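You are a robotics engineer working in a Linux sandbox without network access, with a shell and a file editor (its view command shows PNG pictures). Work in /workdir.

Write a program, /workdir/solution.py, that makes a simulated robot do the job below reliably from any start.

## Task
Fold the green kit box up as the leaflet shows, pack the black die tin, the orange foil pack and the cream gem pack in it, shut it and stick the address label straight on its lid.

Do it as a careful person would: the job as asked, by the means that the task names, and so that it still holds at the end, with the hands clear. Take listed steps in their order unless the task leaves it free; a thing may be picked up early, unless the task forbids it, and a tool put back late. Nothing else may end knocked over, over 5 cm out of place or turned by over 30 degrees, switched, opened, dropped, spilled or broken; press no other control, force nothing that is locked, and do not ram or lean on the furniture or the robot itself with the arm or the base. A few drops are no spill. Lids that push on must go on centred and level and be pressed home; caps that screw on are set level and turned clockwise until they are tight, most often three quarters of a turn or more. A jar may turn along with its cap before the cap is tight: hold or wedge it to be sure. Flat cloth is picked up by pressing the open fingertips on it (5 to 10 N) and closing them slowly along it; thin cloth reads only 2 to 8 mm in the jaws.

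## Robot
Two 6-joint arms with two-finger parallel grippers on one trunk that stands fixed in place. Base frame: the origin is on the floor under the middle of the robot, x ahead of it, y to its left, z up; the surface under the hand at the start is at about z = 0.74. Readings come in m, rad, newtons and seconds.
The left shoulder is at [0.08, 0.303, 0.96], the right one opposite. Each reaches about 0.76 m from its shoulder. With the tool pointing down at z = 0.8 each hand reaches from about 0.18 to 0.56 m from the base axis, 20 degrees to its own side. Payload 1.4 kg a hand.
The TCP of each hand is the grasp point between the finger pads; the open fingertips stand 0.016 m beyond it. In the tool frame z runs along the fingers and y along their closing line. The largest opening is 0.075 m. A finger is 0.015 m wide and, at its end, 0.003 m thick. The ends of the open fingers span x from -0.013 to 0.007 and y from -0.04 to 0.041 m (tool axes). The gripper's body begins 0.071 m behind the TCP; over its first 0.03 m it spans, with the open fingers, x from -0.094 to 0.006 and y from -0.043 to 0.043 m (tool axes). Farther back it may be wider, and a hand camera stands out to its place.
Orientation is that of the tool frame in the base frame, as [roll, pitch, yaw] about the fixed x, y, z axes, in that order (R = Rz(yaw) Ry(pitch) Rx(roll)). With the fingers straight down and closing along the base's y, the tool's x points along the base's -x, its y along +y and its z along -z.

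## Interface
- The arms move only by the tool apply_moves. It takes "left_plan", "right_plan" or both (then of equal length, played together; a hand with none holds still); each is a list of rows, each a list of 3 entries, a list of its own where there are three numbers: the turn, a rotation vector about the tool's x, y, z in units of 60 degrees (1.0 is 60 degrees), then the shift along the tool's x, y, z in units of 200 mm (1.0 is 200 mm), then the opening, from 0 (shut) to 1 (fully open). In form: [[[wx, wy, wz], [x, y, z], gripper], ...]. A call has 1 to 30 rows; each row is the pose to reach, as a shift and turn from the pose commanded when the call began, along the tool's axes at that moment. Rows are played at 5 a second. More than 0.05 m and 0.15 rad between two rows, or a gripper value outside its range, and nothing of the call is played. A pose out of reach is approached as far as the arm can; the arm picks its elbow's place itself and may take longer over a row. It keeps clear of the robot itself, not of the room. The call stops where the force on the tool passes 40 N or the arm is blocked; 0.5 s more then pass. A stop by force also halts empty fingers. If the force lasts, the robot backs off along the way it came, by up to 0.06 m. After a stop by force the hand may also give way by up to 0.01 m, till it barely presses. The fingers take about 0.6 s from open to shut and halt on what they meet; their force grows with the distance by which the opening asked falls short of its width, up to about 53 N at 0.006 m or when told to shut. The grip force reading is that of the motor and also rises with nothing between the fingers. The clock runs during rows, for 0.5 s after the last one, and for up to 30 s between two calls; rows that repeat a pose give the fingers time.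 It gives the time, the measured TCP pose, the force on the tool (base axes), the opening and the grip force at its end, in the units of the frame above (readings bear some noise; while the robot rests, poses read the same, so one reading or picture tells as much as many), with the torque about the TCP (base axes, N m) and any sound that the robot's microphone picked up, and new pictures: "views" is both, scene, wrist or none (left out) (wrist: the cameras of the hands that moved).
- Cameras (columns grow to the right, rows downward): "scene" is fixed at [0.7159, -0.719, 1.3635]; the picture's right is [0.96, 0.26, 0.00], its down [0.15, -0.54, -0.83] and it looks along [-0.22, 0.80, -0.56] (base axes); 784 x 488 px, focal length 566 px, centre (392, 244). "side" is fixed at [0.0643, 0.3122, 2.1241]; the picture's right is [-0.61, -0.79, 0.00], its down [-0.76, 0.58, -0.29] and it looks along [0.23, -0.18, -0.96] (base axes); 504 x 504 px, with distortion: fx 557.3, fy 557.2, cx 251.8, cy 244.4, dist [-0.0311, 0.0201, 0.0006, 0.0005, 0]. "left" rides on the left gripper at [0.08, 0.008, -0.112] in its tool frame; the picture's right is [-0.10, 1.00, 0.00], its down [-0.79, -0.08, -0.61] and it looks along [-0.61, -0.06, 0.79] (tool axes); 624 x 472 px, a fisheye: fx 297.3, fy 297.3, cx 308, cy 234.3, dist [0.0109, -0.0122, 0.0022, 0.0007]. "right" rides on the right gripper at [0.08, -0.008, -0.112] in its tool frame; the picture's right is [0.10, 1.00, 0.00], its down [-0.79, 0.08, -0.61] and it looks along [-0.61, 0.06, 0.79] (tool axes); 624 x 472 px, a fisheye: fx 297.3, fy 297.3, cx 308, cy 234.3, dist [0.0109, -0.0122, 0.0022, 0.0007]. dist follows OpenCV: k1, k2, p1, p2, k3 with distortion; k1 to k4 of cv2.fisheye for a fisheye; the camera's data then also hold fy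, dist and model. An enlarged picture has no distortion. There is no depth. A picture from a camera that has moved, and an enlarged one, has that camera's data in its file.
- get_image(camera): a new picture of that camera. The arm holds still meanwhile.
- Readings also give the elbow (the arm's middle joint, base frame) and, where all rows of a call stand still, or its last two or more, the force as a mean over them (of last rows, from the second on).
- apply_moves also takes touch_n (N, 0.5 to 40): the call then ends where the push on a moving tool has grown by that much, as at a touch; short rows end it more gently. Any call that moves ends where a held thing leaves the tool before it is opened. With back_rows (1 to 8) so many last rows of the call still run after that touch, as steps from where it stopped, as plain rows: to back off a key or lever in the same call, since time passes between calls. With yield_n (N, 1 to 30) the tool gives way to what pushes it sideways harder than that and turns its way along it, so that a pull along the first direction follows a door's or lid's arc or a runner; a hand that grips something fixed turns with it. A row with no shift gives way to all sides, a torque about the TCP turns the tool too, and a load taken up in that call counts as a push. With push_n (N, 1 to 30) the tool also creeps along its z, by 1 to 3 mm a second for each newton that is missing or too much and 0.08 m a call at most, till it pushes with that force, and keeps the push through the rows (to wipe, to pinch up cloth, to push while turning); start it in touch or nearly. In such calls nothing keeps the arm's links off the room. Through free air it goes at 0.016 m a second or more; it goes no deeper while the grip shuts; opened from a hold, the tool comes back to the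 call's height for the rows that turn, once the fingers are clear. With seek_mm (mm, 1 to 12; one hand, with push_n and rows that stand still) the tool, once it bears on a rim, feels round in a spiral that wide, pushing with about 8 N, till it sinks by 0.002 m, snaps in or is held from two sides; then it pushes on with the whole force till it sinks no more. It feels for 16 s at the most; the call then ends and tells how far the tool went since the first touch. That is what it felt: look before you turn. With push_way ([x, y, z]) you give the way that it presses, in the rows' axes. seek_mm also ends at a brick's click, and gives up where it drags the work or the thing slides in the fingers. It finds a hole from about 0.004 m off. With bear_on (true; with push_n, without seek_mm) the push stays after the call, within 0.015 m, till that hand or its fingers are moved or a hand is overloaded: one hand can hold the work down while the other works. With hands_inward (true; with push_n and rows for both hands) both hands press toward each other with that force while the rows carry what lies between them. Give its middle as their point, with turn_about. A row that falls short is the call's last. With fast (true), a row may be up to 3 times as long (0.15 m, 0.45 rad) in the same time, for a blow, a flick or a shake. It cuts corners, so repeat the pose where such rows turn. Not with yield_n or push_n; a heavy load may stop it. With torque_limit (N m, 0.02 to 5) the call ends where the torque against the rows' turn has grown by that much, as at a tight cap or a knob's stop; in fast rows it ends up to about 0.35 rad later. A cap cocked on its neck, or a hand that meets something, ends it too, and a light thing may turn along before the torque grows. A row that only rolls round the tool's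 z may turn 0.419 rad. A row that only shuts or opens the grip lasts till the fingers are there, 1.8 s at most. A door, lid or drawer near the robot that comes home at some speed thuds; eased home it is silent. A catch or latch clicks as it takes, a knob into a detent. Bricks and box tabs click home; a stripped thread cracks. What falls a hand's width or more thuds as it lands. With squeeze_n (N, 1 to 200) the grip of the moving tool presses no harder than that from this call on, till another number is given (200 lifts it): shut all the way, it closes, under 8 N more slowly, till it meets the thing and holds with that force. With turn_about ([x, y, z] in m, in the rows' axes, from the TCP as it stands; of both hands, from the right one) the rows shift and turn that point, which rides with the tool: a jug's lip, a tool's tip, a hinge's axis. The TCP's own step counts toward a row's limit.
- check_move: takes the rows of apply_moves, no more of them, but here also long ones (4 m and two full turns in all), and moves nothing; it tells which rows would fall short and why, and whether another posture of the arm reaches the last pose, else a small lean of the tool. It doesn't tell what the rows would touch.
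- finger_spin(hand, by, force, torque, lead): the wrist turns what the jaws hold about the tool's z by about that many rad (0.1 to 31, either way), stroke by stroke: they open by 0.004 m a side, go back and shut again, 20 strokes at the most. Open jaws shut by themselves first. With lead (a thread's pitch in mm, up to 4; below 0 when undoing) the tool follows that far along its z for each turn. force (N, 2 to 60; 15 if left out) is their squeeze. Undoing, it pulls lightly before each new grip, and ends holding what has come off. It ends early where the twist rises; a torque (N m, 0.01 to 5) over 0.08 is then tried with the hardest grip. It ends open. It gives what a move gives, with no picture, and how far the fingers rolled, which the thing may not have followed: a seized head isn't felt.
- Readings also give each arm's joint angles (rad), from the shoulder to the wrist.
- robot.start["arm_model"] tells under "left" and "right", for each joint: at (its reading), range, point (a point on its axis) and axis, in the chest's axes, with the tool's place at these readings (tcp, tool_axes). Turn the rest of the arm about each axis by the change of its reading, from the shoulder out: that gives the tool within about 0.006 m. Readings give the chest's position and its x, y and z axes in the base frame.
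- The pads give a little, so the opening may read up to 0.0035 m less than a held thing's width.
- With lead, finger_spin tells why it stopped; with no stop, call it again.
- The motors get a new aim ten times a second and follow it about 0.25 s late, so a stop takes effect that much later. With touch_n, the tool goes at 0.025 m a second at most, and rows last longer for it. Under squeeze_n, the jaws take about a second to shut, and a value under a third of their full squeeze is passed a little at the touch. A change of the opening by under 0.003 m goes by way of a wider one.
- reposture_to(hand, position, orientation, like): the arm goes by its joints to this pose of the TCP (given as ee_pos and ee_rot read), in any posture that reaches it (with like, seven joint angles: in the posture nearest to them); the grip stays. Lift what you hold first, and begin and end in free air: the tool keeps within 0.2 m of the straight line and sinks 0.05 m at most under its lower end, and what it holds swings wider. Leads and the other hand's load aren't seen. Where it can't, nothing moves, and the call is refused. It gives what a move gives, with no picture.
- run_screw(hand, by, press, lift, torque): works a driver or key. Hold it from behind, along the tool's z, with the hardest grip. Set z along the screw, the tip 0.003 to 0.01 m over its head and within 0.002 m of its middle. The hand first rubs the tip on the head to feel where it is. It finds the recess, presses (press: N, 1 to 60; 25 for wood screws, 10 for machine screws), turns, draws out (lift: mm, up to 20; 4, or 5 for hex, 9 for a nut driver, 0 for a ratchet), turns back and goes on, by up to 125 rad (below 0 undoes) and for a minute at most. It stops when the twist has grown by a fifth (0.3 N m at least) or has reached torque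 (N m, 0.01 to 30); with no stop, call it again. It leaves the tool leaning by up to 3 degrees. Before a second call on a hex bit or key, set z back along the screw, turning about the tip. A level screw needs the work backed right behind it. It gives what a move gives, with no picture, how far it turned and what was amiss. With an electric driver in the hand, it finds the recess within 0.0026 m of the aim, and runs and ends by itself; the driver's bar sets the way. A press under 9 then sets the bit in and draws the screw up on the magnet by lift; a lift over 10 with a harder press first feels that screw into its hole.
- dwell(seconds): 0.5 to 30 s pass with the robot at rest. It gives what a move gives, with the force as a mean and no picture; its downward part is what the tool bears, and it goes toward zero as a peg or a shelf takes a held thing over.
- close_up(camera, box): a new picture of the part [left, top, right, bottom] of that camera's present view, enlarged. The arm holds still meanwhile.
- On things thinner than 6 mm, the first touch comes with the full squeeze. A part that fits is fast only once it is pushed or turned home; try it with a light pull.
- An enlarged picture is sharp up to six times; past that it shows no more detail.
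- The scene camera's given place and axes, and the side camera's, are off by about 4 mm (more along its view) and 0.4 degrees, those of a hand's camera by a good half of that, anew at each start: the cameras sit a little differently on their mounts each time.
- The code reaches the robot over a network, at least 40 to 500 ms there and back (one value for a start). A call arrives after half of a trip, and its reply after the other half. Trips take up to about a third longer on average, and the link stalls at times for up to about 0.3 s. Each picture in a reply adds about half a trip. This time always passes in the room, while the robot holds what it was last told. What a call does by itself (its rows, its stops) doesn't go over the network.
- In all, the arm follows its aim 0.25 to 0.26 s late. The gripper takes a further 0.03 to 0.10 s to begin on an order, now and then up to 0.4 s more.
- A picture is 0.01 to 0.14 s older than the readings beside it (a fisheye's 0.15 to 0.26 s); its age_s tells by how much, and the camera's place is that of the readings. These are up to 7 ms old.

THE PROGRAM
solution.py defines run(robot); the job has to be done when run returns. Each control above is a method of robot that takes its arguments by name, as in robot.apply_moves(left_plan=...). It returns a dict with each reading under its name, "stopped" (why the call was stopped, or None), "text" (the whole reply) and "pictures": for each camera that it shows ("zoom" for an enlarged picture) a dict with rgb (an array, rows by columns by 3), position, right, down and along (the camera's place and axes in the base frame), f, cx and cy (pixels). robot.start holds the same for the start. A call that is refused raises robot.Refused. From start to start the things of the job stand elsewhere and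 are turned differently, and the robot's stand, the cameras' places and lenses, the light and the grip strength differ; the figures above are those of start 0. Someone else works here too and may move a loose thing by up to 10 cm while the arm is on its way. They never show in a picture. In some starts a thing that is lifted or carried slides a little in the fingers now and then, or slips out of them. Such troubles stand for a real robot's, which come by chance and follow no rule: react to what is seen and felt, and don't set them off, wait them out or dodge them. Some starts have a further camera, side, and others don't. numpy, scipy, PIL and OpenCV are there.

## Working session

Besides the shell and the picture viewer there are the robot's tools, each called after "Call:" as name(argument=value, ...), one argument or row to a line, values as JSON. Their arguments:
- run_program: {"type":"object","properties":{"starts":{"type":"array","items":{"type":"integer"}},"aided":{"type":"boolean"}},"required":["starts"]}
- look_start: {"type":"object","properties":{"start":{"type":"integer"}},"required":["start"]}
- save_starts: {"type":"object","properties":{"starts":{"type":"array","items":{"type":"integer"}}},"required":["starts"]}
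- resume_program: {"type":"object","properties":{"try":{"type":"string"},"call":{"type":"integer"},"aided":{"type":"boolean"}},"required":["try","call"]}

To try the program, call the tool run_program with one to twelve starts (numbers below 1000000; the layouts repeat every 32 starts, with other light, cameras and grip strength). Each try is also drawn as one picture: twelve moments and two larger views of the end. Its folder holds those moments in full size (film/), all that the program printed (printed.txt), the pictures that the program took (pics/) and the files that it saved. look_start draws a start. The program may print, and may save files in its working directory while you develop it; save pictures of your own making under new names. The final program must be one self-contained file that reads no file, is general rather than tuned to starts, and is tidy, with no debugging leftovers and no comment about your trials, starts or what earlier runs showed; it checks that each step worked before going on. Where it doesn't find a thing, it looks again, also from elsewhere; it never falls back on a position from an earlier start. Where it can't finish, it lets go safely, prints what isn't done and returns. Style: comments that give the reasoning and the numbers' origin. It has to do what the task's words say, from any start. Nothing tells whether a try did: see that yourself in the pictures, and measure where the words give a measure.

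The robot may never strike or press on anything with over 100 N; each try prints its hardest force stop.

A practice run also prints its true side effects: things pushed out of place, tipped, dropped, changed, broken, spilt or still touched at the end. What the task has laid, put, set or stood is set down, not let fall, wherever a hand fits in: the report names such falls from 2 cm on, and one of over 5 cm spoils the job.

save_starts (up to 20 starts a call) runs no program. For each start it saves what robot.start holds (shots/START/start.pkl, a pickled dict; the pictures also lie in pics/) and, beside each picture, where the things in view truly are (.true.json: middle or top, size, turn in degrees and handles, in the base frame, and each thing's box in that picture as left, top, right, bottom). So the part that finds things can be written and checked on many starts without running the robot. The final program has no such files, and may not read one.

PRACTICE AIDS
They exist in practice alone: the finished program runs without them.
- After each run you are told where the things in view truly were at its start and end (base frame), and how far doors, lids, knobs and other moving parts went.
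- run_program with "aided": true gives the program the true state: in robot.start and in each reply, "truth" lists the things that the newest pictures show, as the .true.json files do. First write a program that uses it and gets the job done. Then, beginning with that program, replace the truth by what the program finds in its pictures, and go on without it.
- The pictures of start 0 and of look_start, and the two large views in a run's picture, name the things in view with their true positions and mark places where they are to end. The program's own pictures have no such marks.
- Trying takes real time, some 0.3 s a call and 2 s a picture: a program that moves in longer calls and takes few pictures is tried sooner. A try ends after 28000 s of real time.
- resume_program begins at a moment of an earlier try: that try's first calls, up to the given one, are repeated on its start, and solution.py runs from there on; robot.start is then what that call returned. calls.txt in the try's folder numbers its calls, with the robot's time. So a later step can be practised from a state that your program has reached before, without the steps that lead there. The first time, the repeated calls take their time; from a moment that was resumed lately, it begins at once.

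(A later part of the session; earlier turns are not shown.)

```bash
cd /workdir; cat src/2_arm.py
```

```text
# ---------------------------------------------------------------------------- the arms

# The links as robot.start["arm_model"] gives them, with the upper arm upright, the forearm
# level and the fingers down: the step from each joint to the next, and the next one's axis.
LINKS = [((0, 0, 0), Z), ((20, 0, 220), Y), ((0, 0, 264), Y),
         ((245, 0, 60), Y), ((0, 0, -74), X), ((0, 0, 0), Z)]
WRIST = np.array([-44, 0, -166.3])  # where the last two axes meet, in the tool frame
FLANGE = inverse(pose(np.diag([-1., 1, -1]), WRIST))
# The joints' ranges from that posture, less 2 degrees so that no row ends at a stop.
LOWEST = np.array([-140, -86, -86, -176, -86, -116])
HIGHEST = np.array([140, 116, 83, -4, 86, 116])
# N mm a degree, measured by pressing on the table. The wrist is the soft part: a fingertip
# gives way sideways by 3.5 mm a newton.
STIFFNESS = np.radians([370, 370, 370, 19, 16, 12]) * 1000
TIP = (0, 0, 16)  # the end of the shut fingers, in the tool frame
PALM = (6, 0, -64)  # the edge of the rack between the fingers' roots
JAWS = 75  # the largest opening

# Balls that cover a hand, as x, y, z and radius in the tool frame. They tell what the robot
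# hides in a picture. A finger's y counts from its pad.
FINGER_BALLS = np.array([(0, 1, 10, 9), (-7, 3, -3, 15), (-14, 6, -19, 22),
                         (-9, 15, -46, 25), (-42, 12, -44, 22), (-72, 12, -58, 22)], float)
BODY_BALLS = np.array([(-16, 26, -80, 27), (-16, -26, -80, 27), (-70, 26, -80, 30),
                       (-70, -26, -80, 30), (-44, 0, -120, 42), (-44, 0, -170, 48),
                       (20, 0, -128, 17), (52, 0, -128, 17), (94, 0, -126, 32)], float)

# What separates an arm's readings from the truth, and how large each part may be expected to
# be: the joints' zeros, their sag per N m, their play, the turn and shift of the arm's foot
# and those of its camera's mount (the last from the task's "good half" of 0.4 deg and 4 mm).
ZEROS, SAG, PLAY, FOOT, MOUNT = (slice(i, i + 6) for i in range(0, 30, 6))
ERROR_SIZES = np.repeat([2, 2, 0.3, 0.3, 0.3, 0.3, 0.4, 4, 0.2, 2], 3)


def camera_pose(picture):
    axes = np.array([picture[axis] for axis in ('right', 'down', 'along')]).T
    return pose(rotation(rotation_vector(axes)), np.array(picture['position']) * 1000 - Z * TABLE)


class Goal:
    """A true tool pose with an opening, and the force that a point of the tool is to exert."""

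    def __init__(self, tool, width=None, force=(0, 0, 0), point=TIP):
        self.tool, self.width = tool, width
        self.force, self.point = np.array(force, float), np.array(point, float)

    def but(self, **changes):
        return Goal(**{**vars(self), **changes})

    def shifted(self, shift):
        return self.but(tool=pose(place=shift) @ self.tool)

    def backed(self, distance):
        return self.shifted(-self.tool[:3, 2] * distance)

    def toward(self, other, part):
        step = difference(self.tool, other.tool) * part
        share = part if self.force.any() and other.force.any() else float(other.force.any())
        return Goal(self.tool @ twist(step), self.width + (other.width - self.width) * part,
                    self.force + (other.force - self.force) * part,
                    self.point + (other.point - self.point) * share)


class Arm:
    """One arm: its kinematics, its errors, its last readings and what it was last told."""

    def __init__(self, name, reply):
        self.name = name
        self.side = 1 if name == 'right' else -1  # its side along the box's x
        self.foot = np.array([60, -300 * self.side, 0.])
        self.errors = np.zeros(len(ERROR_SIZES))
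        self.read(reply)
        self.mount = inverse(self.reading) @ camera_pose(reply['pictures'][name])
        self.settle()

    def read(self, reply):
        roll, pitch, yaw = np.degrees(reply[self.name + '_ee_rot'])
        self.reading = pose(rotation(Z * yaw) @ rotation(Y * pitch) @ rotation(X * roll),
                            np.array(reply[self.name + '_ee_pos']) * 1000 - Z * TABLE)
        self.width = reply[self.name + '_width'] * 1000
        self.force = np.array(reply[self.name + '_wrist_force'])

    def settle(self):
        """At the start and after a stop the robot's command is about where the tool stands."""
        width = self.goal.width if hasattr(self, 'goal') else min(self.width, JAWS)
        self.command, self.goal, self.synced = self.reading, Goal(self.tool, width), False

    @property
    def tool(self):
        return self.truth(self.reading)

    def chain(self, joints):
        """The tool's pose, and each joint's place and axis."""
        turn, place, places, axes = np.eye(3), self.foot, [], []
        for (step, axis), angle in zip(LINKS, joints):
            place = place + turn @ step
            places.append(place)
            axes.append(turn @ axis)
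            turn = turn @ rotation(axis * angle)
        return pose(turn, place) @ FLANGE, np.array(places), np.array(axes)

    def joints(self, tool):
        """The joint angles for a tool pose, and by how much it is out of reach (0 if not)."""
        wrist = carry(tool, WRIST) - self.foot
        swing = atan(wrist[1], wrist[0])
        fingers = rotation(-Z * swing) @ tool[:3, 2]
        pitch, yaw = atan(-fingers[0], -fingers[2]), np.degrees(np.arcsin(fingers[1].clip(-1, 1)))
        (out, _, up), (_, _, upper), (ahead, _, crank), (_, _, drop) = (s for s, _ in LINKS[1:5])
        x = np.hypot(*wrist[:2]) - out - drop * sin(pitch)
        z = wrist[2] - up - drop * cos(pitch)
        fore = np.hypot(ahead, crank)
        span = (x * x + z * z - upper ** 2 - fore ** 2) / (2 * upper * fore)
        bend = np.degrees(np.arccos(np.clip(span, -1, 1)))
        shoulder = atan(x, z) - atan(fore * sin(bend), upper + fore * cos(bend))
        elbow = bend - atan(ahead, crank)
        hand = rotation(Z * swing) @ rotation(Y * pitch) @ rotation(X * yaw)
        roll = yaw_of(hand.T @ tool[:3, :3] @ FLANGE[:3, :3].T)
        joints = np.array([swing, shoulder, elbow, pitch - shoulder - elbow, yaw, roll])
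        excess = np.maximum(0, np.maximum(LOWEST - joints, joints - HIGHEST)).sum()
        # Near full stretch the tool ends centimetres off its command, and with the fourth joint
        # near its stop that begins sooner.
        return joints, excess + 100 * max(0, span - 0.92) + max(0, min(joints[3] + 11, -elbow - 36))

    def posture(self, reading):
        """The joint angles at a reading, and the torques of the arm's own weight in N m."""
        joints = self.joints(reading)[0]
        tool, places, axes = self.chain(joints)
        # Rough masses of a light arm, each with the last joint that carries it. The fitted
        # sag takes up their scale.
        masses = [((places[1] + places[2]) / 2, 0.6, 1), (places[2], 0.6, 1),
                  ((places[2] + places[3]) / 2, 0.5, 2), (places[3], 0.45, 2),
                  (places[4], 0.8, 3), (carry(tool, (-30, 0, -90)), 0.6, 5)]
        torques = np.zeros(6)
        for place, mass, last in masses:
            lever = place - places
            turning = axes[:, 1] * lever[:, 0] - axes[:, 0] * lever[:, 1]
            torques[:last + 1] += 0.00981 * mass * turning[:last + 1]
        return joints, torques

    def bent(self, posture, errors):
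        """The true tool pose in a posture."""
        joints, torques = posture
        joints = (joints + errors[ZEROS] + errors[SAG] * torques
                  + errors[PLAY] * np.tanh(torques / 0.1))
        return twist(errors[FOOT], self.foot + Z * 180) @ self.chain(joints)[0]

    def truth(self, reading):
        return self.bent(self.posture(reading), self.errors)

    def reading_for(self, tool):
        """What the arm reads when its tool truly has this pose."""
        reading = tool
        for _ in range(3):
            posture = self.posture(reading)
            reading = tool @ inverse(self.bent(posture, self.errors)) @ self.chain(posture[0])[0]
        return reading

    def reaches(self, *goals, spare=0):
        """Whether these goals are in reach, with so many degrees to spare in each joint."""
        postures = (self.joints(self.reading_for(goal.tool)) for goal in goals)
        return all(excess == 0 and np.minimum(joints - LOWEST, HIGHEST - joints).min() >= spare
                   for joints, excess in postures)

    def between(self, start, end, part):
        """A goal on the way. The last joint cannot turn right round, so wide turns go by the joints."""
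        goal = start.toward(end, part)
        first, last = self.joints(start.tool)[0], self.joints(end.tool)[0]
        if abs(first[5] - last[5]) > 120 and part < 1:
            goal.tool[:3, :3] = self.chain(first + (last - first) * part)[0][:3, :3]
        return goal

    def command_for(self, goal):
        """The pose to command for a goal: corrected, within reach, and set off by its force."""
        reading = self.reading_for(goal.tool)
        point = carry(reading, goal.point)
        joints, excess = self.joints(reading)
        # At the edge of its reach the tool leans about its working point, by 25 degrees at most.
        across = rotation(Z * joints[0]) @ Y
        for _ in range(25):
            if excess == 0:
                break
            leans = [twist(np.r_[way * axis, 0, 0, 0], point) @ reading
                     for axis in (across, Z) for way in (1, -1)]
            reading = min(leans, key=lambda lean: self.joints(lean)[1])
            joints, excess = self.joints(reading)
        if excess:
            raise Blocked(f'the {self.name} arm does not reach {point.round()}')
        # The joints are springs: a force comes from commanding each one past its place.
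        _, places, axes = self.chain(joints)
        torques = (axes * np.cross(point - places, goal.force)).sum(1)
        return self.chain(np.clip(joints + torques / STIFFNESS, LOWEST - 1, HIGHEST + 1))[0]

    def balls(self, goal=None):
        """Centres and radii of balls that cover the arm, as it stands or at a goal."""
        tool, width = (goal.tool, goal.width) if goal else (self.tool, self.width)
        finger = FINGER_BALLS + (0, width / 2, 0, 0)
        hand = np.vstack([finger, finger * (1, -1, 1, 1), BODY_BALLS])
        _, places, axes = self.chain(self.joints(self.reading_for(tool))[0])
        links = [places[i] + (places[i + 1] - places[i]) * part
                 for i in (1, 2) for part in np.linspace(0, 1, 6)]
        links = np.array(links + [places[4] + axes[4] * 66])  # and the wrist's motor
        return (np.vstack([carry(tool, hand[:, :3]), links]),
                np.r_[hand[:, 3], np.full(len(links), 55)])


class Rig:
    """Both arms, moved together through goals in true poses."""

    def __init__(self, robot):
        self.robot = robot
        self.left, self.right = Arm('left', robot.start), Arm('right', robot.start)
        self.arms = (self.left, self.right)
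        self.scene_error = np.eye(4)
        self.clicks, self.still = 0, True
        self.carriers = {'left': self.left, 'right': self.right, 'scene': None}
        self.gains = {camera: View(robot.start['pictures'][camera], self, arm, 1).cast()
                      for camera, arm in self.carriers.items()}

    def other(self, arm):
        return self.left if arm is self.right else self.right

    def call(self, control, **arguments):
        reply = getattr(self.robot, control)(**arguments)
        self.still = control == 'dwell'
        for arm in self.arms:
            arm.read(reply)
        heard = re.search(r'heard:(.*)', reply['text'])
        self.clicks += heard[1].count('click') if heard else 0
        return reply

    def wait(self, seconds):
        self.call('dwell', seconds=seconds)

    def rows(self, paths, step):
        """Cut paths into rows that the robot takes: for each its leg, goals and commands."""
        goals = {arm: arm.goal for arm in paths}
        rows = [(0, goals, {arm: arm.command for arm in paths})]
        for leg in range(max(map(len, paths.values()))):
            ends = {arm: path[min(leg, len(path) - 1)] for arm, path in paths.items()}
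            ends = {arm: end if end.width is not None else end.but(width=goals[arm].width)
                    for arm, end in ends.items()}
            gaps = [difference(goals[arm].tool, ends[arm].tool) for arm in paths]
            count = max(max(norm(gap[3:]) / step, norm(gap[:3]) / 7.5) for gap in gaps)
            parts = list(np.linspace(0, 1, max(1, int(np.ceil(count - 1e-6))) + 1)[1:])
            done = 0
            while parts:
                between = {arm: arm.between(goals[arm], ends[arm], parts[0]) for arm in paths}
                commands = {arm: arm.command_for(between[arm]) for arm in paths}
                gaps = [difference(rows[-1][2][arm], commands[arm]) for arm in paths]
                # A row may span 50 mm and 8.6 degrees; a change of force counts toward that.
                if all(norm(gap[3:]) < 49 and norm(gap[:3]) < 8.5 for gap in gaps):
                    rows.append((leg, between, commands))
                    done = parts.pop(0)
                elif parts[0] - done > 1e-3:
                    parts.insert(0, (done + parts[0]) / 2)
                else:
                    raise Blocked('a path leaves the reach of its arm')
            goals = ends
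        return rows[1:]

    def play(self, rows, options):
        """Play rows; if the robot stops, give the reason and the leg that it was on."""
        for first in range(0, len(rows), 30):
            batch, plans = rows[first:first + 30], {}
            for _, goals, commands in batch:
                for arm, command in commands.items():
                    step = difference(arm.command, command)
                    plans.setdefault(arm.name + '_plan', []).append(
                        [(step[:3] / 60).tolist(), (step[3:] / 200).tolist(),
                         float(np.clip(goals[arm].width / JAWS, 0, 1))])
            reply = self.call('apply_moves', **plans, **options)
            # A row at which the robot would meet itself ends the call just as a stop does.
            short = re.search(r'\w+ hand out of reach.*', reply['text'])
            stop = reply['stopped'] or short and short[0]
            row = re.search(r'row (\d+)', stop or '')
            leg, goals, commands = batch[min(int(row[1]), len(batch)) - 1 if row else -1]
            for arm in commands:
                arm.goal, arm.command = goals[arm], commands[arm]
            if stop:
                for arm in self.arms:
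                    arm.settle()
                return stop, leg
        return None, None

    def go(self, paths, step=40, rest=0, carrying=False, **options):
        """Move arms along their lists of goals, by step mm a row, then rest for some rows."""
        holding = {arm: [arm.goal] for arm in self.arms if arm not in paths}
        for _ in range(4):
            rows = self.rows(paths, step)
            stop, leg = self.play(rows + rows[-1:] * rest, options)
            if stop is None:
                return
            if 'left the tool' not in stop:
                break
            if carrying:
                raise Dropped(stop)
            # Card that slides out of the jaws also ends a call. Go on from there, and renew
            # the push of the other hand, which any stop takes away.
            paths = {**{arm: path[min(leg, len(path) - 1):] for arm, path in paths.items()},
                     **holding}
        raise Blocked(stop)

    def sync(self, arm):
        """In free air, command a pose outright, since rows only count from the last command."""
        if arm.synced:
            return
        matrix, place = arm.command[:3, :3], (arm.command[:3, 3] + Z * TABLE) / 1000
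        angles = [atan(matrix[2, 1], matrix[2, 2]), -np.degrees(np.arcsin(matrix[2, 0])),
                  yaw_of(matrix)]
        try:
            reply = self.call('reposture_to', hand=arm.name, position=place.tolist(),
                              orientation=np.radians(angles).tolist())
        except self.robot.Refused:
            return
        arm.synced = not reply['stopped']

    def view(self, camera):
        if not self.still:  # a picture is older than its readings, so let the arms come to rest
            self.wait(0.5)
        picture = self.robot.get_image(camera=camera)['pictures'][camera]
        arm = self.carriers[camera]
        if arm:  # a picture comes without readings, but its camera's place is one
            arm.reading = camera_pose(picture) @ inverse(arm.mount)
        return View(picture, self, arm, self.gains[camera])
```

```bash
cd /workdir; cat src/4_job.py
```

```text
# ---------------------------------------------------------------------------- the job

# A crease keeps about 0.6 of what it is bent beyond 10 degrees, so a panel that is to stand
# upright is folded over to 150 or so. It resists with about 1.8 N mm for each mm of its length.
CREASE = 1.8
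NEAR = -Y  # toward the robot, in the box's frame
WORK = flat_pose(400, 0, -90)  # about where the box is worked
HEART = np.array([0, 60, 0])  # the middle of the smallest circle round the blank
CELL = 4  # of the map of the table
TRUNK = 110  # the front of the robot's trunk
FEEDER = np.array([120, 118, 75])
LYING = np.array([0, 0, 1, 1, 1, 0])  # the ways in which a thing on the table can move


def aim(frame, place, lean=(0, 0), camera=NEAR, width=0, point=TIP, force=(0, 0, 0)):
    """The goal that puts a point of the tool at a place in a frame.

    The fingers point down, but the wrist leans toward the frame's x and y by the two angles
    of lean. The hand's camera is on the given side, and the jaws close across that way.
    """
    camera, lean = unit(camera), np.r_[lean, 0]
    across = np.cross(Z, camera)
    turn = (frame[:3, :3] @ rotation(-camera * (lean @ across)) @ rotation(across * (lean @ camera))
            @ np.array([camera, -across, -Z]).T)
    return Goal(pose(turn, carry(frame, place) - turn @ point), width, frame[:3, :3] @ force, point)


def fingertip(camera, way, width, x=0):
    """The end of that finger which lies on the given side."""
    return x, -np.sign(np.cross(Z, camera) @ way) * (width / 2 + 1), TIP[2]


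def resistance(angle, span, lever):
    """The force that bends a crease of this length, at a lever; it is elastic up to 10 degrees."""
    return CREASE * span / lever * np.clip(angle / 10, 0, 1)


class Station:
    """The arms and the box, with the moves and looks that all steps use."""

    def __init__(self, robot):
        self.rig, self.box = Rig(robot), kit_box()
        self.left, self.right = self.rig.arms
        self.angles = self.box.angles
        self.label = address_label()

    def go(self, paths, **options):
        self.rig.go(paths, **options)

    def arm(self, side):
        return self.right if side > 0 else self.left

    def at(self, *arguments, **named):
        return aim(self.box.place, *arguments, **named)

    def panel(self, name, angles):
        """Where a panel lies in the box's frame at the given crease angles."""
        return self.box.folded(angles)[name]

    def miss(self, arm):
        """How far a hand's working point is from its goal, in the box's axes."""
        return (carry(arm.tool, arm.goal.point) - carry(arm.goal.tool, arm.goal.point)) @ self.box.place[:3, :3]

    @staticmethod
    def over(goal, height=110):
        """The goal lifted clear of the walls and the feeder, which stand 75 mm high."""
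        return goal.but(force=(0, 0, 0)).shifted(Z * max(0, height - carry(goal.tool, TIP)[2]))

    def travel(self, arm, goal, height=110):
        return [self.over(arm.goal, height), self.over(goal, height), goal]

    def aside(self, arm, x=205, y=-35, z=130):
        """Out of the other hand's way, with the box in view."""
        return self.at((arm.side * x, y, z), (arm.side * 10, 0))

    def clears_wall(self, arm, goal):
        centres, radii = arm.balls(goal)
        return (centres[:, 1] + radii).max() < self.wall

    def overlook(self, arm, spot, height=135):
        """A look at a spot of the table, which is to lie between the camera and the fingers.

        For a far spot the hand leans, since an arm near full stretch is unsteady.
        """
        way = np.r_[spot[:2], 0] - arm.foot
        out, lean = unit(way), np.interp(norm(way), (320, 520), (0, 30))
        for far in np.arange(min(norm(way) + 60, 370 + 3 * lean), 200, -15):
            goal = aim(np.eye(4), arm.foot + out * far + Z * height, -out[:2] * lean, -out)
            if self.clears_wall(arm, goal):
                return goal
            lean = min(30, lean + 5)
        return self.aside(arm)

    def park(self, *arms, **place):
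        paths = {}
        for arm in arms:  # the hand turns only once it is out beside the lid
            high, end = self.over(arm.goal), self.aside(arm, **place)
            paths[arm] = [high, high.shifted(0.8 * (carry(end.tool, TIP) - carry(high.tool, TIP))), end]
        self.go(paths, rest=1)
        for arm in arms:
            self.rig.sync(arm)

    def pinch(self, arm, goal, gap=30, height=110, back=35):
        """Slide the open jaws over a panel and shut them on it."""
        wide = goal.but(width=gap)
        self.go({arm: self.travel(arm, wide.backed(back), height) + [wide]})
        self.go({arm: [goal.but(width=0)]}, squeeze_n=200)
        if not 1 < arm.width < 5:  # 3 mm card reads a little over 2
            raise Blocked(f'the {arm.name} jaws did not shut on card')

    def press(self, arm, goal, force, give=0, **options):
        """Press down at a goal. Each mm of error in height would add 3 N, so feel for it first."""
        self.go({arm: [goal.shifted(Z * 3), goal.but(force=-Z * min(force, 12))]}, step=4, **options)
        felt = carry(arm.tool, goal.point)[2] - carry(goal.tool, goal.point)[2]
        goal = goal.shifted(Z * (np.clip(felt, -6, 6) - give))
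        self.go({arm: [goal.but(force=-Z * (force + 12) / 2), goal.but(force=-Z * force)]}, **options)

    def release(self, arm, gap=22, back=45):
        wide = arm.goal.but(width=gap, force=(0, 0, 0))
        self.go({arm: [wide, wide, wide.backed(back)]}, squeeze_n=200)

    def views(self):
        return [self.rig.view(camera) for camera in ('left', 'right', 'scene')]

    def look(self, moved=None):
        """Fit the box to new pictures; moved gives creases that have turned, and about how far."""
        self.track(self.views(), moved or {})

    def rest(self, moved=None):
        self.park(*self.rig.arms)
        self.look(moved)

    def track(self, views, moved):
        self.angles.update(moved)
        # Panels that lie low keep their angles; standing ones get nudged and creep.
        low = {name: frame[2, 2] > cos(25) and abs(frame[2, 3]) < 60
               for name, frame in self.box.folded(self.angles).items()}
        doubts = {name: 10 if name in moved else 0.3 if low[name] else 3 for name in self.angles}
        # First the place, from the panels that have not moved; then crease by crease outward.
        box, loose = self.box, LYING * (0, 0, 3, 8, 8, 0)
        unknown = [name for name in box.names if name in moved and 'top' not in name]
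        steady, before = ~box.riding(unknown), box.place
        share, place = box.fit(views, loose, reaches=(14, 8, 5), only=steady)[0], box.place
        if share < 0.4:  # it has been pushed, or someone has moved it
            box.place = before
            box.search(views, 130, range(-40, 41, 4), 5)
            if box.fit(views, loose, reaches=(14, 8, 5), only=steady)[0] < share:
                box.place = place
        while unknown:
            name = unknown.pop(0)
            choices = [{name: angle} for angle in range(-48 if 'ear' in name else -8, 126, 4)]
            if 'inner' in name:  # a wall's top is too narrow to be found, so it bends along
                choices = [{name: angle, name.replace('inner wall', 'wall top'): max(0, angle - 20) * 9 / 7}
                           for angle in np.r_[0:20:4, 20:96:2]]
            expected = {crease: self.angles[crease] for crease in choices[0]}
            box.scan(views, [expected] + choices, box.riding([name]))
        return box.fit(views, loose, doubts, (8, 5, 3, 2))

    def back_off(self):
        """Let go of any card and draw both hands back the way they point."""
        for arm in self.rig.arms:
            if carry(arm.tool, TIP)[2] < 110:
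                self.release(arm, max(arm.width, 22), 40)
        self.park(*self.rig.arms)


class Survey(Station):
    """Measuring the arms, mapping the table and bringing the blank to where it is worked."""

    # Looks at the blank, in WORK and mirrored for the left arm: the fingertips' place, the lean
    # and the camera's side. They span the postures that the folding uses.
    LOOKS = [((200, -60, 200), (10, 0), (0, -1)), ((130, -40, 130), (25, -10), (0, -1)),
             ((150, -20, 130), (50, 0), (0, -1)), ((200, 60, 140), (35, -35), (0, -1)),
             ((120, 0, 150), (20, -25), (0, -1)), ((150, 40, 190), (25, -20), (1, -1)),
             ((130, 30, 150), (50, -25), (1, 0)), ((130, -40, 150), (35, -10), (1, 0)),
             ((140, 0, 170), (8, 0), (1, 0)), ((180, -80, 170), (0, 10), (0, -1)),
             ((240, -20, 190), (10, -10), (-1, -2))]

    def survey(self):
        for _ in range(3):
            views, scenes = [], []
            for k, ((x, y, z), (out, away), (side, ahead)) in enumerate(self.LOOKS):
                self.go({arm: [aim(WORK, (arm.side * x, y, z), (arm.side * out, away),
                                   (arm.side * side, ahead, 0))] for arm in self.rig.arms}, rest=3)
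                for arm in self.rig.arms:
                    self.rig.sync(arm)
                views += [self.rig.view(arm.name) for arm in self.rig.arms]
                if k % 5 == 0:
                    scenes.append(self.rig.view('scene'))
            if self.calibrate(views, scenes):
                self.chart(views)
                self.target = self.workplace()
                return
        raise Unfinished('the blank was not seen well enough to measure the arms')

    def calibrate(self, views, scenes):
        """Find the blank, and the arms' errors that make all pictures of it agree."""
        box = self.box
        box.place = flat_pose(420, 0, 0)
        box.search(scenes + views[:6], 240, range(0, 360, 6), 6)
        for rough in (True, False):
            blank, sights = box.place, []
            for view in views:
                view.camera, view.doubt = view.placed(view.arm.errors), np.repeat([3, 15], 3)
                if rough:  # an unmeasured hand may be 6 degrees off, too far for a fit of edges
                    box.search([view], 72, range(-9, 10, 3), 4)
                    view.camera, box.place = blank @ inverse(box.place) @ view.camera, blank
                share, count, covariance = box.fit([view], np.zeros(6), reaches=(20, 12, 8, 5, 3, 2, 2))
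                if share > 0.6 and count > 80:
                    # The joints' friction leaves about 0.1 degree and 0.4 mm unexplained.
                    spread = covariance[6:, 6:] + np.diag(np.repeat([0.1, 0.4], 3) ** 2)
                    sights.append((view, np.linalg.inv(np.linalg.cholesky(spread))))
                box.place = blank
            if any(sum(view.arm is arm for view, _ in sights) < 7 for arm in self.rig.arms):
                return False
            misfit = self.adjust(sights, blank)
        for view in views:
            view.camera = view.placed(view.arm.errors)
        for view in scenes:
            view.doubt = np.repeat([0.5, 6], 3)
        self.rig.scene_error = max((box.fit([view], np.zeros(6))[1], k, inverse(view.given) @ view.camera)
                                   for k, view in enumerate(scenes))[2]
        for arm in self.rig.arms:
            arm.goal = Goal(arm.truth(arm.command), arm.goal.width)
        return misfit < 2.5  # more means that the blank did not lie still

    def adjust(self, sights, blank):
        """Least squares for both arms' errors and the blank's place; gives the misfit left."""
        sizes = np.r_[ERROR_SIZES, ERROR_SIZES, 10, 30, 30]

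        def unpack(x):
            x = x * sizes
            errors = dict(zip(self.rig.arms, x[:-3].reshape(2, -1)))
            return errors, twist(np.r_[0, 0, x[-3:], 0], blank[:3, 3])

        def misses(x):
            errors, moved = unpack(x)
            result = []
            for view, scale in sights:
                seen, told = moved @ view.camera, view.placed(errors[view.arm])
                result.append(scale @ np.r_[rotation_vector(seen[:3, :3] @ told[:3, :3].T),
                                            seen[:3, 3] - told[:3, 3]])
            return np.array(result)

        x, weights = np.zeros(len(sizes)), np.ones(len(sights))
        for stage in range(6):
            miss = misses(x)
            if stage < 3:
                slopes = np.stack([(misses(x + step) - miss) / 0.01 for step in np.eye(len(x)) * 0.01], -1)
            if stage > 1:
                weights = 1 / (1 + (miss ** 2).mean(1) / 4)
            weighted = slopes * weights[:, None, None]
            x -= np.linalg.solve(np.einsum('vij,vik->jk', weighted, slopes) + np.eye(len(x)),
                                 np.einsum('vij,vi->j', weighted, miss) + x)
        errors, moved = unpack(x)
        for arm in self.rig.arms:
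            arm.errors = errors[arm]
        self.box.place = moved @ blank
        return np.percentile(np.sqrt((misses(x) ** 2).mean(1)), 80)

    def chart(self, views):
        """Map how far each spot of the table is from anything on it, and find the loose things."""
        ground = grid(np.arange(0, 860, CELL), np.arange(-680, 860, CELL))
        seen = bare = light = wood = 0
        for view in views:
            colours, sees = view.colours(ground), view.sees(ground)
            plain = sees & is_wood(colours)
            seen, bare = seen + sees, bare + (plain | sees & is_card(colours))
            wood, light = wood + plain, light + plain * colours[..., 1]
        # A tall thing hides other spots from each side, so a spot is free if a third see it so.
        taken = cv2.medianBlur((bare < 0.35 * seen).astype(np.uint8), 5)
        taken[:230 // CELL] = 0  # beyond the table's near edge there is only the robot's trunk
        taken[:TRUNK // CELL] = 1
        inside, outside = (cv2.distanceTransform(part, cv2.DIST_L2, 3) for part in (taken, 1 - taken))
        self.room = (outside - inside) * CELL
        # The room's wall stands at the table's left end.
        strip = slice(340 // CELL, 560 // CELL)
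        self.wall = ground[0, wood[strip].sum(0) > 0.3 * seen[strip].sum(0), 1].max()
        # The floor is wooden too, but darker: the table's near edge is a step in brightness
        # that runs across at least 200 mm of the middle.
        light = np.where(wood > 3, light / np.maximum(wood, 1), np.nan)[:, abs(ground[0, :, 1]) < 400]
        darker, valid = light[:-8] < 0.85 * light[8:], np.isfinite(light[:-8] + light[8:])
        rows = np.flatnonzero((darker.sum(1) > 0.6 * valid.sum(1)) & (darker.sum(1) > 200 / CELL))
        rows = rows[rows < 420 / CELL]
        self.near_edge = rows.max() * CELL + 8 if len(rows) else 0
        self.label.place = flat_pose(450, -380, -90, FEEDER[2])
        self.label.search([view for view in views if view.arm is self.right], 200, range(-88, 90, 4), 4)
        self.feeder = self.label.place

    def clearance(self, points):
        cells = np.clip((points[..., :2] + (0, 680)) / CELL + 0.5, 0, np.array(self.room.shape) - 1)
        return self.room[cells[..., 0].astype(int), cells[..., 1].astype(int)]

    def crowding(self, places, yaw):
        """By how much the blank, at each of these places, lacks 10 mm of room all round."""
        rim = carry(flat_pose(0, 0, yaw), np.c_[self.box.rim[::2, 1:3], 0 * self.box.rim[::2, 0]])
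        return np.maximum(0, 10 - self.clearance(places[:, None] + rim).min(1))

    def feeder_gap(self, points):
        """How far points are from the feeder, whose middle is 38 mm beyond the label's."""
        return norm(np.maximum(0, abs(carry(inverse(self.feeder), points)[..., :2] - (0, 38)) - FEEDER[:2] / 2))

    def workplace(self):
        """Where the blank is best folded: in reach, with room for the hands at both its ends."""
        places = grid(np.arange(365, 421, 5), np.arange(-120, 121, 5)).reshape(-1, 3)
        # A finger stands 15 mm beyond the left end, beside the low board. At the right end the
        # whole hand has to pass the feeder.
        left = places[:, None] + carry(flat_pose(0, 0, -90), [(-245, y, 0) for y in (-20, 0, 20)])
        right = places[:, None] + carry(flat_pose(0, 0, -90), [(245, y, 0) for y in (-20, 20, 60)])
        gaps = self.feeder_gap(right)
        cost = (self.crowding(places, -90) + 2 * np.maximum(0, 22 - self.clearance(left).min(1))
                + 2 * np.maximum(0, 55 - gaps.min(1)) + 0.2 * np.maximum(0, 105 - gaps.min(1))
                + 2 * np.maximum(0, self.near_edge + 78 - places[:, 0])
                + 1.5 * np.maximum(0, 375 - places[:, 0])
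                + ((places[:, 0] - 388) / 15) ** 2 + ((places[:, 1] + 10) / 40) ** 2)
        return places[cost.argmin()]

    def place_blank(self):
        """Turn the blank's lid away from the robot, at each stage where there is most room."""
        places = grid(np.arange(330, 531, 10), np.arange(-160, 161, 10)).reshape(-1, 3)
        for attempt in range(24):
            here, yaw = self.box.place[:3, 3], yaw_of(self.box.place)
            turn, goal = wrap(-90 - yaw), self.target
            if abs(turn) < 3 and abs(goal - here)[:2].max() < 6:
                return
            if abs(turn) > 25:
                cost = sum(self.crowding(places, yaw + ahead)
                           for ahead in np.linspace(0, np.clip(turn, -45, 45), 5))
                goal = places[(cost + 0.1 * norm(places - here) + 0.1 * norm(places - goal)).argmin()]
                if norm(goal - here) > 35 and attempt < 14:  # first make room for the turn
                    turn = 0
            shift = (goal - here) * min(1, 50 / max(norm(goal - here), 1))
            # The tips slip on the card about as much as the card does on the table.
            self.drag(np.clip(2 * turn, -60, 60), 1.9 * shift)
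            self.find_blank(yaw + np.clip(turn, -30, 30), here + shift)
        raise Unfinished('the blank could not be turned to face the robot')

    def drag(self, turn, shift):
        """Press two fingertips on the blank's flat side walls and slide them."""
        middle = pose(WORK[:3, :3], carry(self.box.place, Y * 10))
        shift = WORK[:3, :3].T @ shift
        lean = np.interp(middle[0, 3], (330, 430), (10, -12))  # keeps the cameras off the trunk
        radius = 135 if self.angles['front wall'] > 30 else 115  # clear of any standing ears

        def spot(arm, part):
            return rotation(Z * turn * (part - 0.5)) @ X * arm.side * radius + shift * part

        def at(arm, part, z, down=0, pull=0):
            way = unit(spot(arm, part + 0.01) - spot(arm, part))
            return aim(middle, spot(arm, part) + Z * z, (arm.side * 20, lean), force=way * pull - Z * down)

        arms = self.rig.arms
        with suppress(Blocked):  # the next look tells how far the blank has come
            self.go({arm: self.travel(arm, at(arm, 0, 14), 60) for arm in arms})
            self.go({arm: [at(arm, 0, 3), at(arm, 0, 2, 8)] for arm in arms}, step=6)
            self.go({arm: [at(arm, part, 2, 8, 5) for part in np.linspace(0, 1, 7)] + [at(arm, 1, 3, 3)]
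                     for arm in arms}, step=15)
        self.go({arm: [self.over(arm.goal, 25), aim(WORK, (arm.side * 150, -20, 150), (arm.side * 10, 0))]
                 for arm in arms}, rest=1)
        for arm in arms:
            self.rig.sync(arm)

    def find_blank(self, yaw, place):
        views = [self.rig.view(arm.name) for arm in self.rig.arms]
        self.box.place = flat_pose(*place[:2], yaw)
        self.box.search(views, 160, range(-44, 45, 4), 5)
        self.track(views, {})
```

```bash
cd /workdir; cat src/5_fold.py
```

```text
GRIP_Y = {1: -12, -1: -16}  # where each side wall is taken, clear of the other hand and the lid


class Folding(Survey):
    """From the flat blank to an open tray with both side walls locked."""

    def until(self, done, step, what, tries=3):
        """Repeat a step till the pictures show that it took."""
        for _ in range(tries):
            if done():
                return
            try:
                self.recentre()
                step()
            except Blocked:
                self.back_off()
                self.look(dict(self.angles))
        if not done():
            raise Unfinished(what)

    def recentre(self):
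        """Bring the box back if it has strayed further than the steps themselves nudge it."""
        if norm(self.box.place[:3, 3] - self.target) < 25 and abs(wrap(yaw_of(self.box.place) + 90)) < 10:
            return
        if self.angles['back wall'] < 30:
            self.place_blank()
        elif self.angles['lid'] < 30:
            self.hold_front(self.right)
            self.slide_box()

    def prise(self, arm, hinge, out, length, camera, to, pitch=0, squeeze=12, down=24):
        """Lift a flat panel's edge off the table, where no fingertip gets under it.

        One fingertip stands on the crease, the other grips the free edge, and the hand rolls.
        """
        def at(roll, gap, width, z=0, force=0, shift=0):
            lean = out * (np.degrees(3 / gap) - roll) + camera * pitch
            return self.at(hinge + out * (length - gap + shift) + Z * (3 + z), lean[:2], camera, width,
                           fingertip(camera, -out, gap, min(pitch, 6)), -Z * force)

        def pressing(width, force):  # both fingertips share the force
            goal = at(0, gap, width, 0, force, 3)
            return goal.but(point=goal.point * (1, 0, 1))

        gap = min(JAWS, length + 7)
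        self.go({arm: self.travel(arm, at(0, gap, gap, 14, shift=3))})
        self.go({arm: [at(0, gap, gap, shift=3), pressing(gap, down / 2), pressing(gap, down)]}, step=7)
        self.go({arm: [pressing(length - 8, down)]}, squeeze_n=squeeze)
        gap = arm.width
        self.go({arm: [at(roll, gap, length - 8, 0, down) for roll in np.linspace(0, to, int(to / 6) + 2)]})
        self.go({arm: [at(to, gap, JAWS, 0, 5), at(to, gap, JAWS, 10), at(to / 2, gap, JAWS, 70)]},
                squeeze_n=200)

    def hold_down(self, arm, x, y, lean=0):
        """Press on the blank, whose friction on the table then keeps it in place."""
        def at(z, force=0):
            return self.at((x, y, z), (arm.side * 21, lean), force=-Z * force)

        self.go({arm: self.travel(arm, at(16))})
        self.go({arm: [at(4), at(3, 12), at(2, 25)]}, step=6)

    def fold_over(self, arm, hinge, out, length, span, camera, start, to, leans, wedge=0, firm=0, dwell=0):
        """Get a fingertip under a prised panel and push it along its arc, far past upright.

        Leans gives the hand's lean at 0, 60 and 120 degrees.
        """
        reach = length - 15

        def at(angle, radius, z=0, extra=0, inward=0, push=1):
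            along, ahead = out * cos(angle) + Z * sin(angle), Z * cos(angle) - out * sin(angle)
            behind = np.interp(angle, (0, 40, 90), (0, 4, 8))  # where the finger's side bears
            lean = [np.interp(angle, (0, 60, 120), part) for part in zip(*leans)]
            force = ahead * (push * resistance(angle - start * (start > 50), span, radius) + extra)
            return self.at(hinge + along * radius - ahead * behind + Z * (1.5 + z), lean, camera,
                           force=force - along * inward)

        if start > 50:  # it already stands
            first = start - 20
            self.go({arm: self.travel(arm, at(first, reach))})
        else:
            first, z = 0, 2 if wedge else 1
            self.go({arm: self.travel(arm, at(0, length + 8, 15))})
            self.go({arm: [at(0, length + 6, z), at(0, length - 8, z, inward=wedge)]}, step=6)
        self.go({arm: [at(angle, np.interp(angle, (10, 55), (length - 9, reach)),
                          inward=np.interp(angle, (25, 50), (wedge, 0)))
                       for angle in np.linspace(first, to - firm, 12)[1:]]})
        if firm:
            self.go({arm: [at(to, reach, extra=firm)]}, step=4)
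        self.rig.wait(dwell)  # a crease that is held bent for some seconds keeps more
        self.go({arm: [at(angle, reach, push=0) for angle in np.linspace(to - 15, 65, 4)]
                 + [at(65, reach, 55, push=0)]})

    def fold_till(self, name, least, fold, to):
        """Fold a panel over again and again, further each time, till it rests at that angle."""
        def step():
            nonlocal to
            fold(to)
            if self.angles[name] > least - 20:
                to += np.clip(least - self.angles[name], 0, 10)

        self.until(lambda: self.angles[name] > least, step, f'the {name} does not stand', 5)

    def prise_sides(self):
        """While all else is flat and out of the way, lift the edges that are needed later."""
        for side in (1, -1):
            arm, out = self.arm(side), side * X
            wall, ear = sided(side, 'inner wall'), sided(side, 'back ear')

            def lift_wall():
                self.prise(arm, out * 174.1, out, 67.1, NEAR, 42)
                self.rest({wall: 14})

            def lift_ear():
                self.prise(arm, out * 95 + Y * 90, out, 57.4, NEAR, 36, pitch=25)
                self.rest({ear: 12})

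            self.until(lambda: self.angles[wall] > 11, lift_wall, f'the {wall} is not lifted')
            self.until(lambda: self.angles[ear] > 8, lift_ear, f'the {ear} is not lifted')

    def raise_front_wall(self):
        arm, hinge = self.left, np.array([-40, -61.5, 0])

        def lift():
            begun = self.angles['front wall'] > 3  # this long crease is stiff, so it takes two goes
            self.prise(arm, hinge, NEAR, 69.4, -X, 36 if begun else 24, 10, 14, 21)
            self.rest({'front wall': 12 if begun else 5})

        def fold(to):
            self.until(lambda: self.angles['front wall'] > 10, lift, 'the front wall is not lifted', 5)
            self.hold_down(self.right, 55, 30)
            # From 134 degrees on its ears meet the table and bend back, which takes 10 N more.
            self.fold_over(arm, hinge, NEAR, 69.4, 190, -X, self.angles['front wall'], to,
                           ((-15, -5), (-20, -15), (-25, -15)), wedge=4, firm=10, dwell=6)
            self.park(self.right)
            self.park(self.left, y=55)  # from its usual place a hand sees this wall edge-on
            self.look({'front wall': 87, 'left front ear': -20, 'right front ear': -20})

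        # If it leaned out further, its ears would stand too high for the side walls to roll over.
        self.fold_till('front wall', 84, fold, 159)

    def turn_in_ears(self):
        """An ear under 84 degrees hangs over its side wall and keeps that from coming up."""
        for turn_in, name, sides, to in ((self.turn_front_ear, 'front ear', (-1, 1), 156),
                                         (self.turn_back_ear, 'back ear', (1, -1), 162)):
            for side in sides:
                self.fold_till(sided(side, name), 84, lambda angle: turn_in(side, angle), to)

    def turn_front_ear(self, side, to):
        """The wall is soft from its folding, so the other hand holds it upright."""
        arm, holder = self.arm(side), self.arm(-side)
        upright = min(self.angles['front wall'], 89)
        slope, wall = upright - 90, self.panel('front wall', {'front wall': upright})
        start = self.angles[sided(side, 'front ear')]

        def at(angle, push=1, clear=0):
            along, ahead = side * X * cos(angle) + Z * sin(angle), Z * cos(angle) - side * X * sin(angle)
            behind = clear + np.interp(angle, (0, 60, 90, 160), (20, 14, 5, 8))
            return self.at(carry(wall, (side * 95, -103.5, 1.5) + along * 43 - ahead * behind),
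                           (side * np.interp(angle, (0, 90), (10, 22)), slope),
                           force=wall[:3, :3] @ ahead * push * resistance(angle - start, 63, 43))

        self.pinch(holder, self.at(carry(wall, (-side * 62, -103.5, 1.5)), (-side * 30, slope), -side * X))
        self.go({arm: self.travel(arm, at(start, 0, 8))})
        self.go({arm: [at(angle) for angle in np.linspace(start, to, 14)]})
        self.go({arm: [at(angle, 0) for angle in np.linspace(to - 15, 70, 4)] + [at(70, 0, 110)]})
        self.release(holder)
        self.rest({sided(side, 'front ear'): 87})

    def turn_back_ear(self, side, to):
        """Done before the back wall goes up: the standing ears are then its handles."""
        ear = sided(side, 'back ear')
        self.hold_down(self.arm(-side), -side * 42, 28)
        self.fold_over(self.arm(side), side * X * 95 + Y * 90, side * X, 57.4, 63, NEAR, self.angles[ear], to,
                       [(side * lean, 0) for lean in (42, 35, 25)], dwell=3)
        self.rest({ear: 87})

    def on_ear(self, arm, angle, lag, ear=90, ahead=0, down=0):
        """A hold on a back ear, with the hand leaning by lag less than the wall has risen."""
        along, up = (94, 28) if arm is self.right else (101, 27)
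        wall = self.panel('back wall', {'back wall': angle})
        spot = carry(wall, (arm.side * (95 + up * cos(ear)), along, 1.5 + up * sin(ear)))
        return self.at(spot, (0, lag - angle), force=unit(np.cross(X, spot - Y * 61.5)) * ahead - Z * down)

    def take_ear(self, arm, most, height):
        """Pinch a back ear, with as much lag as is in reach; gives that lag."""
        angle, ear = self.angles['back wall'], self.angles[sided(arm.side, 'back ear')]
        for lag in np.arange(min(most, angle + 14), angle - 26, -2):
            goal = self.on_ear(arm, angle, lag, (ear + 90) / 2)
            if arm.reaches(goal, goal.backed(35)):
                break
        self.pinch(arm, goal, 38, height)
        return lag

    def turn_back_wall(self, arm, lag, start, to):
        """The pads alone would slip round, so a push along the arc does part of the turning."""
        self.go({arm: [self.on_ear(arm, angle, lag, 90, np.interp(angle, (55, 85), (3.5, 2)),
                                   np.interp(angle, (20, 45), (1, 7)))
                       for angle in np.linspace(start, to, 8)]})

    def raise_back_wall(self):
        """Turn the wall by its ears, with the hand turning as the wall does.

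        A hand's camera meets the front wall at 44 degrees of lean, or at 57 once the back wall is
        upright, so the hands take turns. One always holds the blank, or the lid would tip it over.
        The left one keeps its hold, since the ears do not let this crease be folded over.
        """
        left, right = self.rig.arms
        self.hold_down(left, -30, -20)
        lag = self.take_ear(right, 6, 110)
        half = min(45, lag + 43)
        self.turn_back_wall(right, lag, self.angles['back wall'], half)
        self.park(left)
        self.look({'back wall': half - 2, 'left back ear': 82})
        for attempt in range(5):
            lag = None
            with suppress(Blocked):
                lag = self.take_ear(left, 43, 140)
            if attempt == 0:
                self.release(right, back=60)
                self.hold_down(right, 142, -15, -20)
            with suppress(Blocked):
                if lag is not None and self.stand_back_wall(lag):
                    self.go({right: [self.over(right.goal, 30), self.at((220, -30, 110), (10, -20))]})
                    return
            # Let go, the wall keeps about half of its angle, and a new hold turns it further.
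            self.release(left, back=60)
            self.park(left)
            self.look({'back wall': 0.55 * self.angles['back wall'], 'left back ear': 85})
        raise Unfinished('the back wall does not come upright')

    def stand_back_wall(self, lag):
        """Over 91 degrees the wall would stand in the inner walls' way; tells if it is just under."""
        start, to = self.angles['back wall'], min(88, lag + 56)
        for _ in range(3):
            self.turn_back_wall(self.left, lag, start, to)
            self.angles['left back ear'] = 90
            self.look({'back wall': min(to, 88)})
            if 85 < self.angles['back wall'] < 90.5:
                return True
            start, to = to, min(to + 88 - self.angles['back wall'], lag + 58, 98)
            if self.angles['back wall'] + to - start < 85:
                break
        return False

    def hold_front(self, arm, down=10, x=45, up=46, lean=44):
        """Pinch the front wall, set it upright and press the box on the table."""
        def at(angle, force=0):
            spot = carry(self.panel('front wall', {'front wall': angle}), (arm.side * x, -61.5 - up, 1.5))
            return self.at(spot, (arm.side * lean, angle - 90), arm.side * X, force=-Z * force)

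        self.pinch(arm, at(self.angles['front wall']))
        self.go({arm: [at(90, down / 2), at(90, down)]})
        self.look({'front wall': 90})

    def on_inner_wall(self, side, angles, far, lean, force, outside=None, pitch=24, y=None):
        """The inner fingertip pushes the inner wall; the outer one, if at all, stands at that x."""
        wall = self.panel(sided(side, 'inner wall'), side_wall(side, *angles))
        spot = carry(wall, (side * (174.1 + far), GRIP_Y[side] if y is None else y, -1.2))
        width = min(JAWS, (outside - side * spot[0]) / cos(lean)) if outside else 0
        return self.at(spot, (side * lean, -pitch), NEAR, width, fingertip(NEAR, -side * X, width, 6), wall[:3, 2] * force)

    def lift_wall(self, side, lean=32):
        """Stand a side wall up: the shut fingers' back carries its prised edge, then goes behind it."""
        arm, bent = self.arm(side), self.angles[sided(side, 'inner wall')]

        def edge(angles, depth, lean, inward=0, force=0, shift=0, pitch=10):
            wall = self.panel(sided(side, 'inner wall'), side_wall(side, *angles))
            spot = carry(wall, (side * 241.2, GRIP_Y[side], 0)) + shift
            contact = (0, fingertip(NEAR, -side * X, 0)[1] * (2.5 + depth / 7), TIP[2] - depth)
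            return self.at(spot, (side * lean, -pitch), NEAR, 0, contact, wall[:3, 2] * force - side * X * inward)

        outer, top = (self.angles[sided(side, name)] for name in ('outer wall', 'wall top'))
        start, press = (outer, top, bent), np.interp(lean, (12, 32), (4.5, 3))
        depth = min(20, (67 * sin(outer + top + bent) + 76 * sin(outer) - 3) / cos(lean))
        self.go({arm: self.travel(arm, edge(start, depth, lean, shift=side * X * 9 + Z * 8))})
        self.go({arm: [edge(start, depth, lean, shift=side * X * 7), edge(start, depth, lean, press)]}, step=6)
        self.go({arm: [edge((max(outer, a), 3, bent + more), max(depth, deep), lean + (32 - lean) * part, press * hard, 1.5,
                            pitch=10 + 8 * part)
                       for a, more, deep, part, hard in ((5, 3, 0, 0, 1), (13, 5, 15, 0.2, 0.9),
                                                         (24, 5, 20, 0.6, 0.6), (36, 5, 24, 1, 0.3))]
                 + [self.on_inner_wall(side, (a, 3, bent + 5), far, lean, 2)
                    for a, far, lean in ((52, 46, 32), (65, 42, 32), (78, 42, 30), (90, 42, 30))]})
        self.look(side_wall(side, 88, 4, bent + 4))

    def roll_wall(self, side):
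        """Roll the inner wall over the ears, till the double wall lies between the open jaws."""
        self.go({self.arm(side): [
            self.on_inner_wall(side, (90, top, inner), far, lean, force, outside, pitch, y)
            for top, inner, far, lean, force, outside, pitch, y in (
                (8, 32, 43, 30, 2, 108, 27, -8), (10, 50, 44, 30, 3.5, 108, 30, -2),
                (12, 63, 45, 30, 3.5, 107, 33, 4), (14, 76, 48, 25, 3.5, 103, 36, 10),
                (14, 91, 50, 18, 3.5, 101, 36, 12), (14, 106, 52, 10, 3.5, 100.5, 36, 12),
                (14, 121, 54, 3, 3.5, 100.5, 36, 12), (14, 136, 54, 0, 3.5, 100.5, 36, 12))]}, step=10)

    def squeeze_wall(self, side):
        """Shut the jaws low on the double wall and press its tabs home; tells if they clicked.

        Pitched by 36 degrees, the hand bears on the wall's top with its palm. With the jaws over
        10.7 mm apart the tabs stand beside their slots; under 9.4 mm the pads' friction holds all.
        """
        def at(z, width):
            return self.at((side * (99.5 - max(width, 10) / 2), -36, 72 + z), (0, -36), NEAR, width, PALM)

        arm, clicks = self.arm(side), self.rig.clicks
        self.go({arm: [at(11, 26), at(9, 16), at(9, 8), at(9, 8), at(9, 8)]}, squeeze_n=200)
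        for width in (10, 9.5, 10.4, 9, 10):
            self.go({arm: [at(7, 16)]}, rest=1)
            self.go({arm: [at(7, width)]}, rest=2)
            self.press(arm, at(1, width), 27, 1)
            self.go({arm: [arm.goal.but(width=15)]}, rest=2)
            if self.rig.clicks >= clicks + 2:
                self.press(arm, at(0, 15), 27, 1)  # the tabs click a mm or two before they are home
                break
        self.release(arm, 26, 100)
        return self.rig.clicks > clicks

    def lock_wall(self, side, lean=32):
        """Roll a side wall over its ears and click it home, while the other hand keeps its hold."""
        arm, outer = self.arm(side), sided(side, 'outer wall')
        for _ in range(4):
            with suppress(Blocked):
                self.lift_wall(side, lean)
                if self.angles[outer] > 70:
                    self.roll_wall(side)
                    if self.squeeze_wall(side):
                        break
            self.release(arm, max(arm.width, 26), 60)
            self.park(arm)
            self.look(side_wall(side, 0.5 * self.angles[outer], 0, 20))
        else:
            raise Unfinished(f'the tabs of the {outer} do not click home')
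        self.park(arm)
        self.angles.update({sided(side, name): 90 for name in ('front ear', 'back ear')},
                           **side_wall(side, 90, 85, 95))

    def lock_right(self):
        self.recentre()
        self.raise_back_wall()
        # Leaning by 32 degrees the hand needs 100 mm beside the blank, by 12 degrees half that.
        gap = self.feeder_gap(carry(self.box.place, [(245, y, 0) for y in (-20, 20, 60)])).min()
        self.lock_wall(1, np.interp(gap, (50, 75, 100), (12, 20, 32)))
        self.release(self.left, back=60)
        self.rest({'front wall': 88, 'back wall': 85})

    def lock_left(self):
        self.hold_front(self.right)
        self.lock_wall(-1)
        # The tray needs less room than the blank, so it can go to the middle.
        self.target[1] = np.clip(self.target[1], -30, 15)
        self.slide_box()

    def slide_box(self):
        """Draw the tray to where it is worked, by the front wall that the right hand holds."""
        self.look()
        here = self.box.place
        there = flat_pose(*self.target[:2], -90)
        hold = self.right.goal.but(tool=self.right.tool, force=(0, 0, 0))
        self.go({self.right: [hold, hold.but(tool=there @ inverse(here) @ hold.tool)]}, step=15)
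        self.box.place = self.right.tool @ inverse(hold.tool) @ here
        self.box.place = flat_pose(*self.box.place[:2, 3], yaw_of(self.box.place))
        self.release(self.right)
        self.rest()
```

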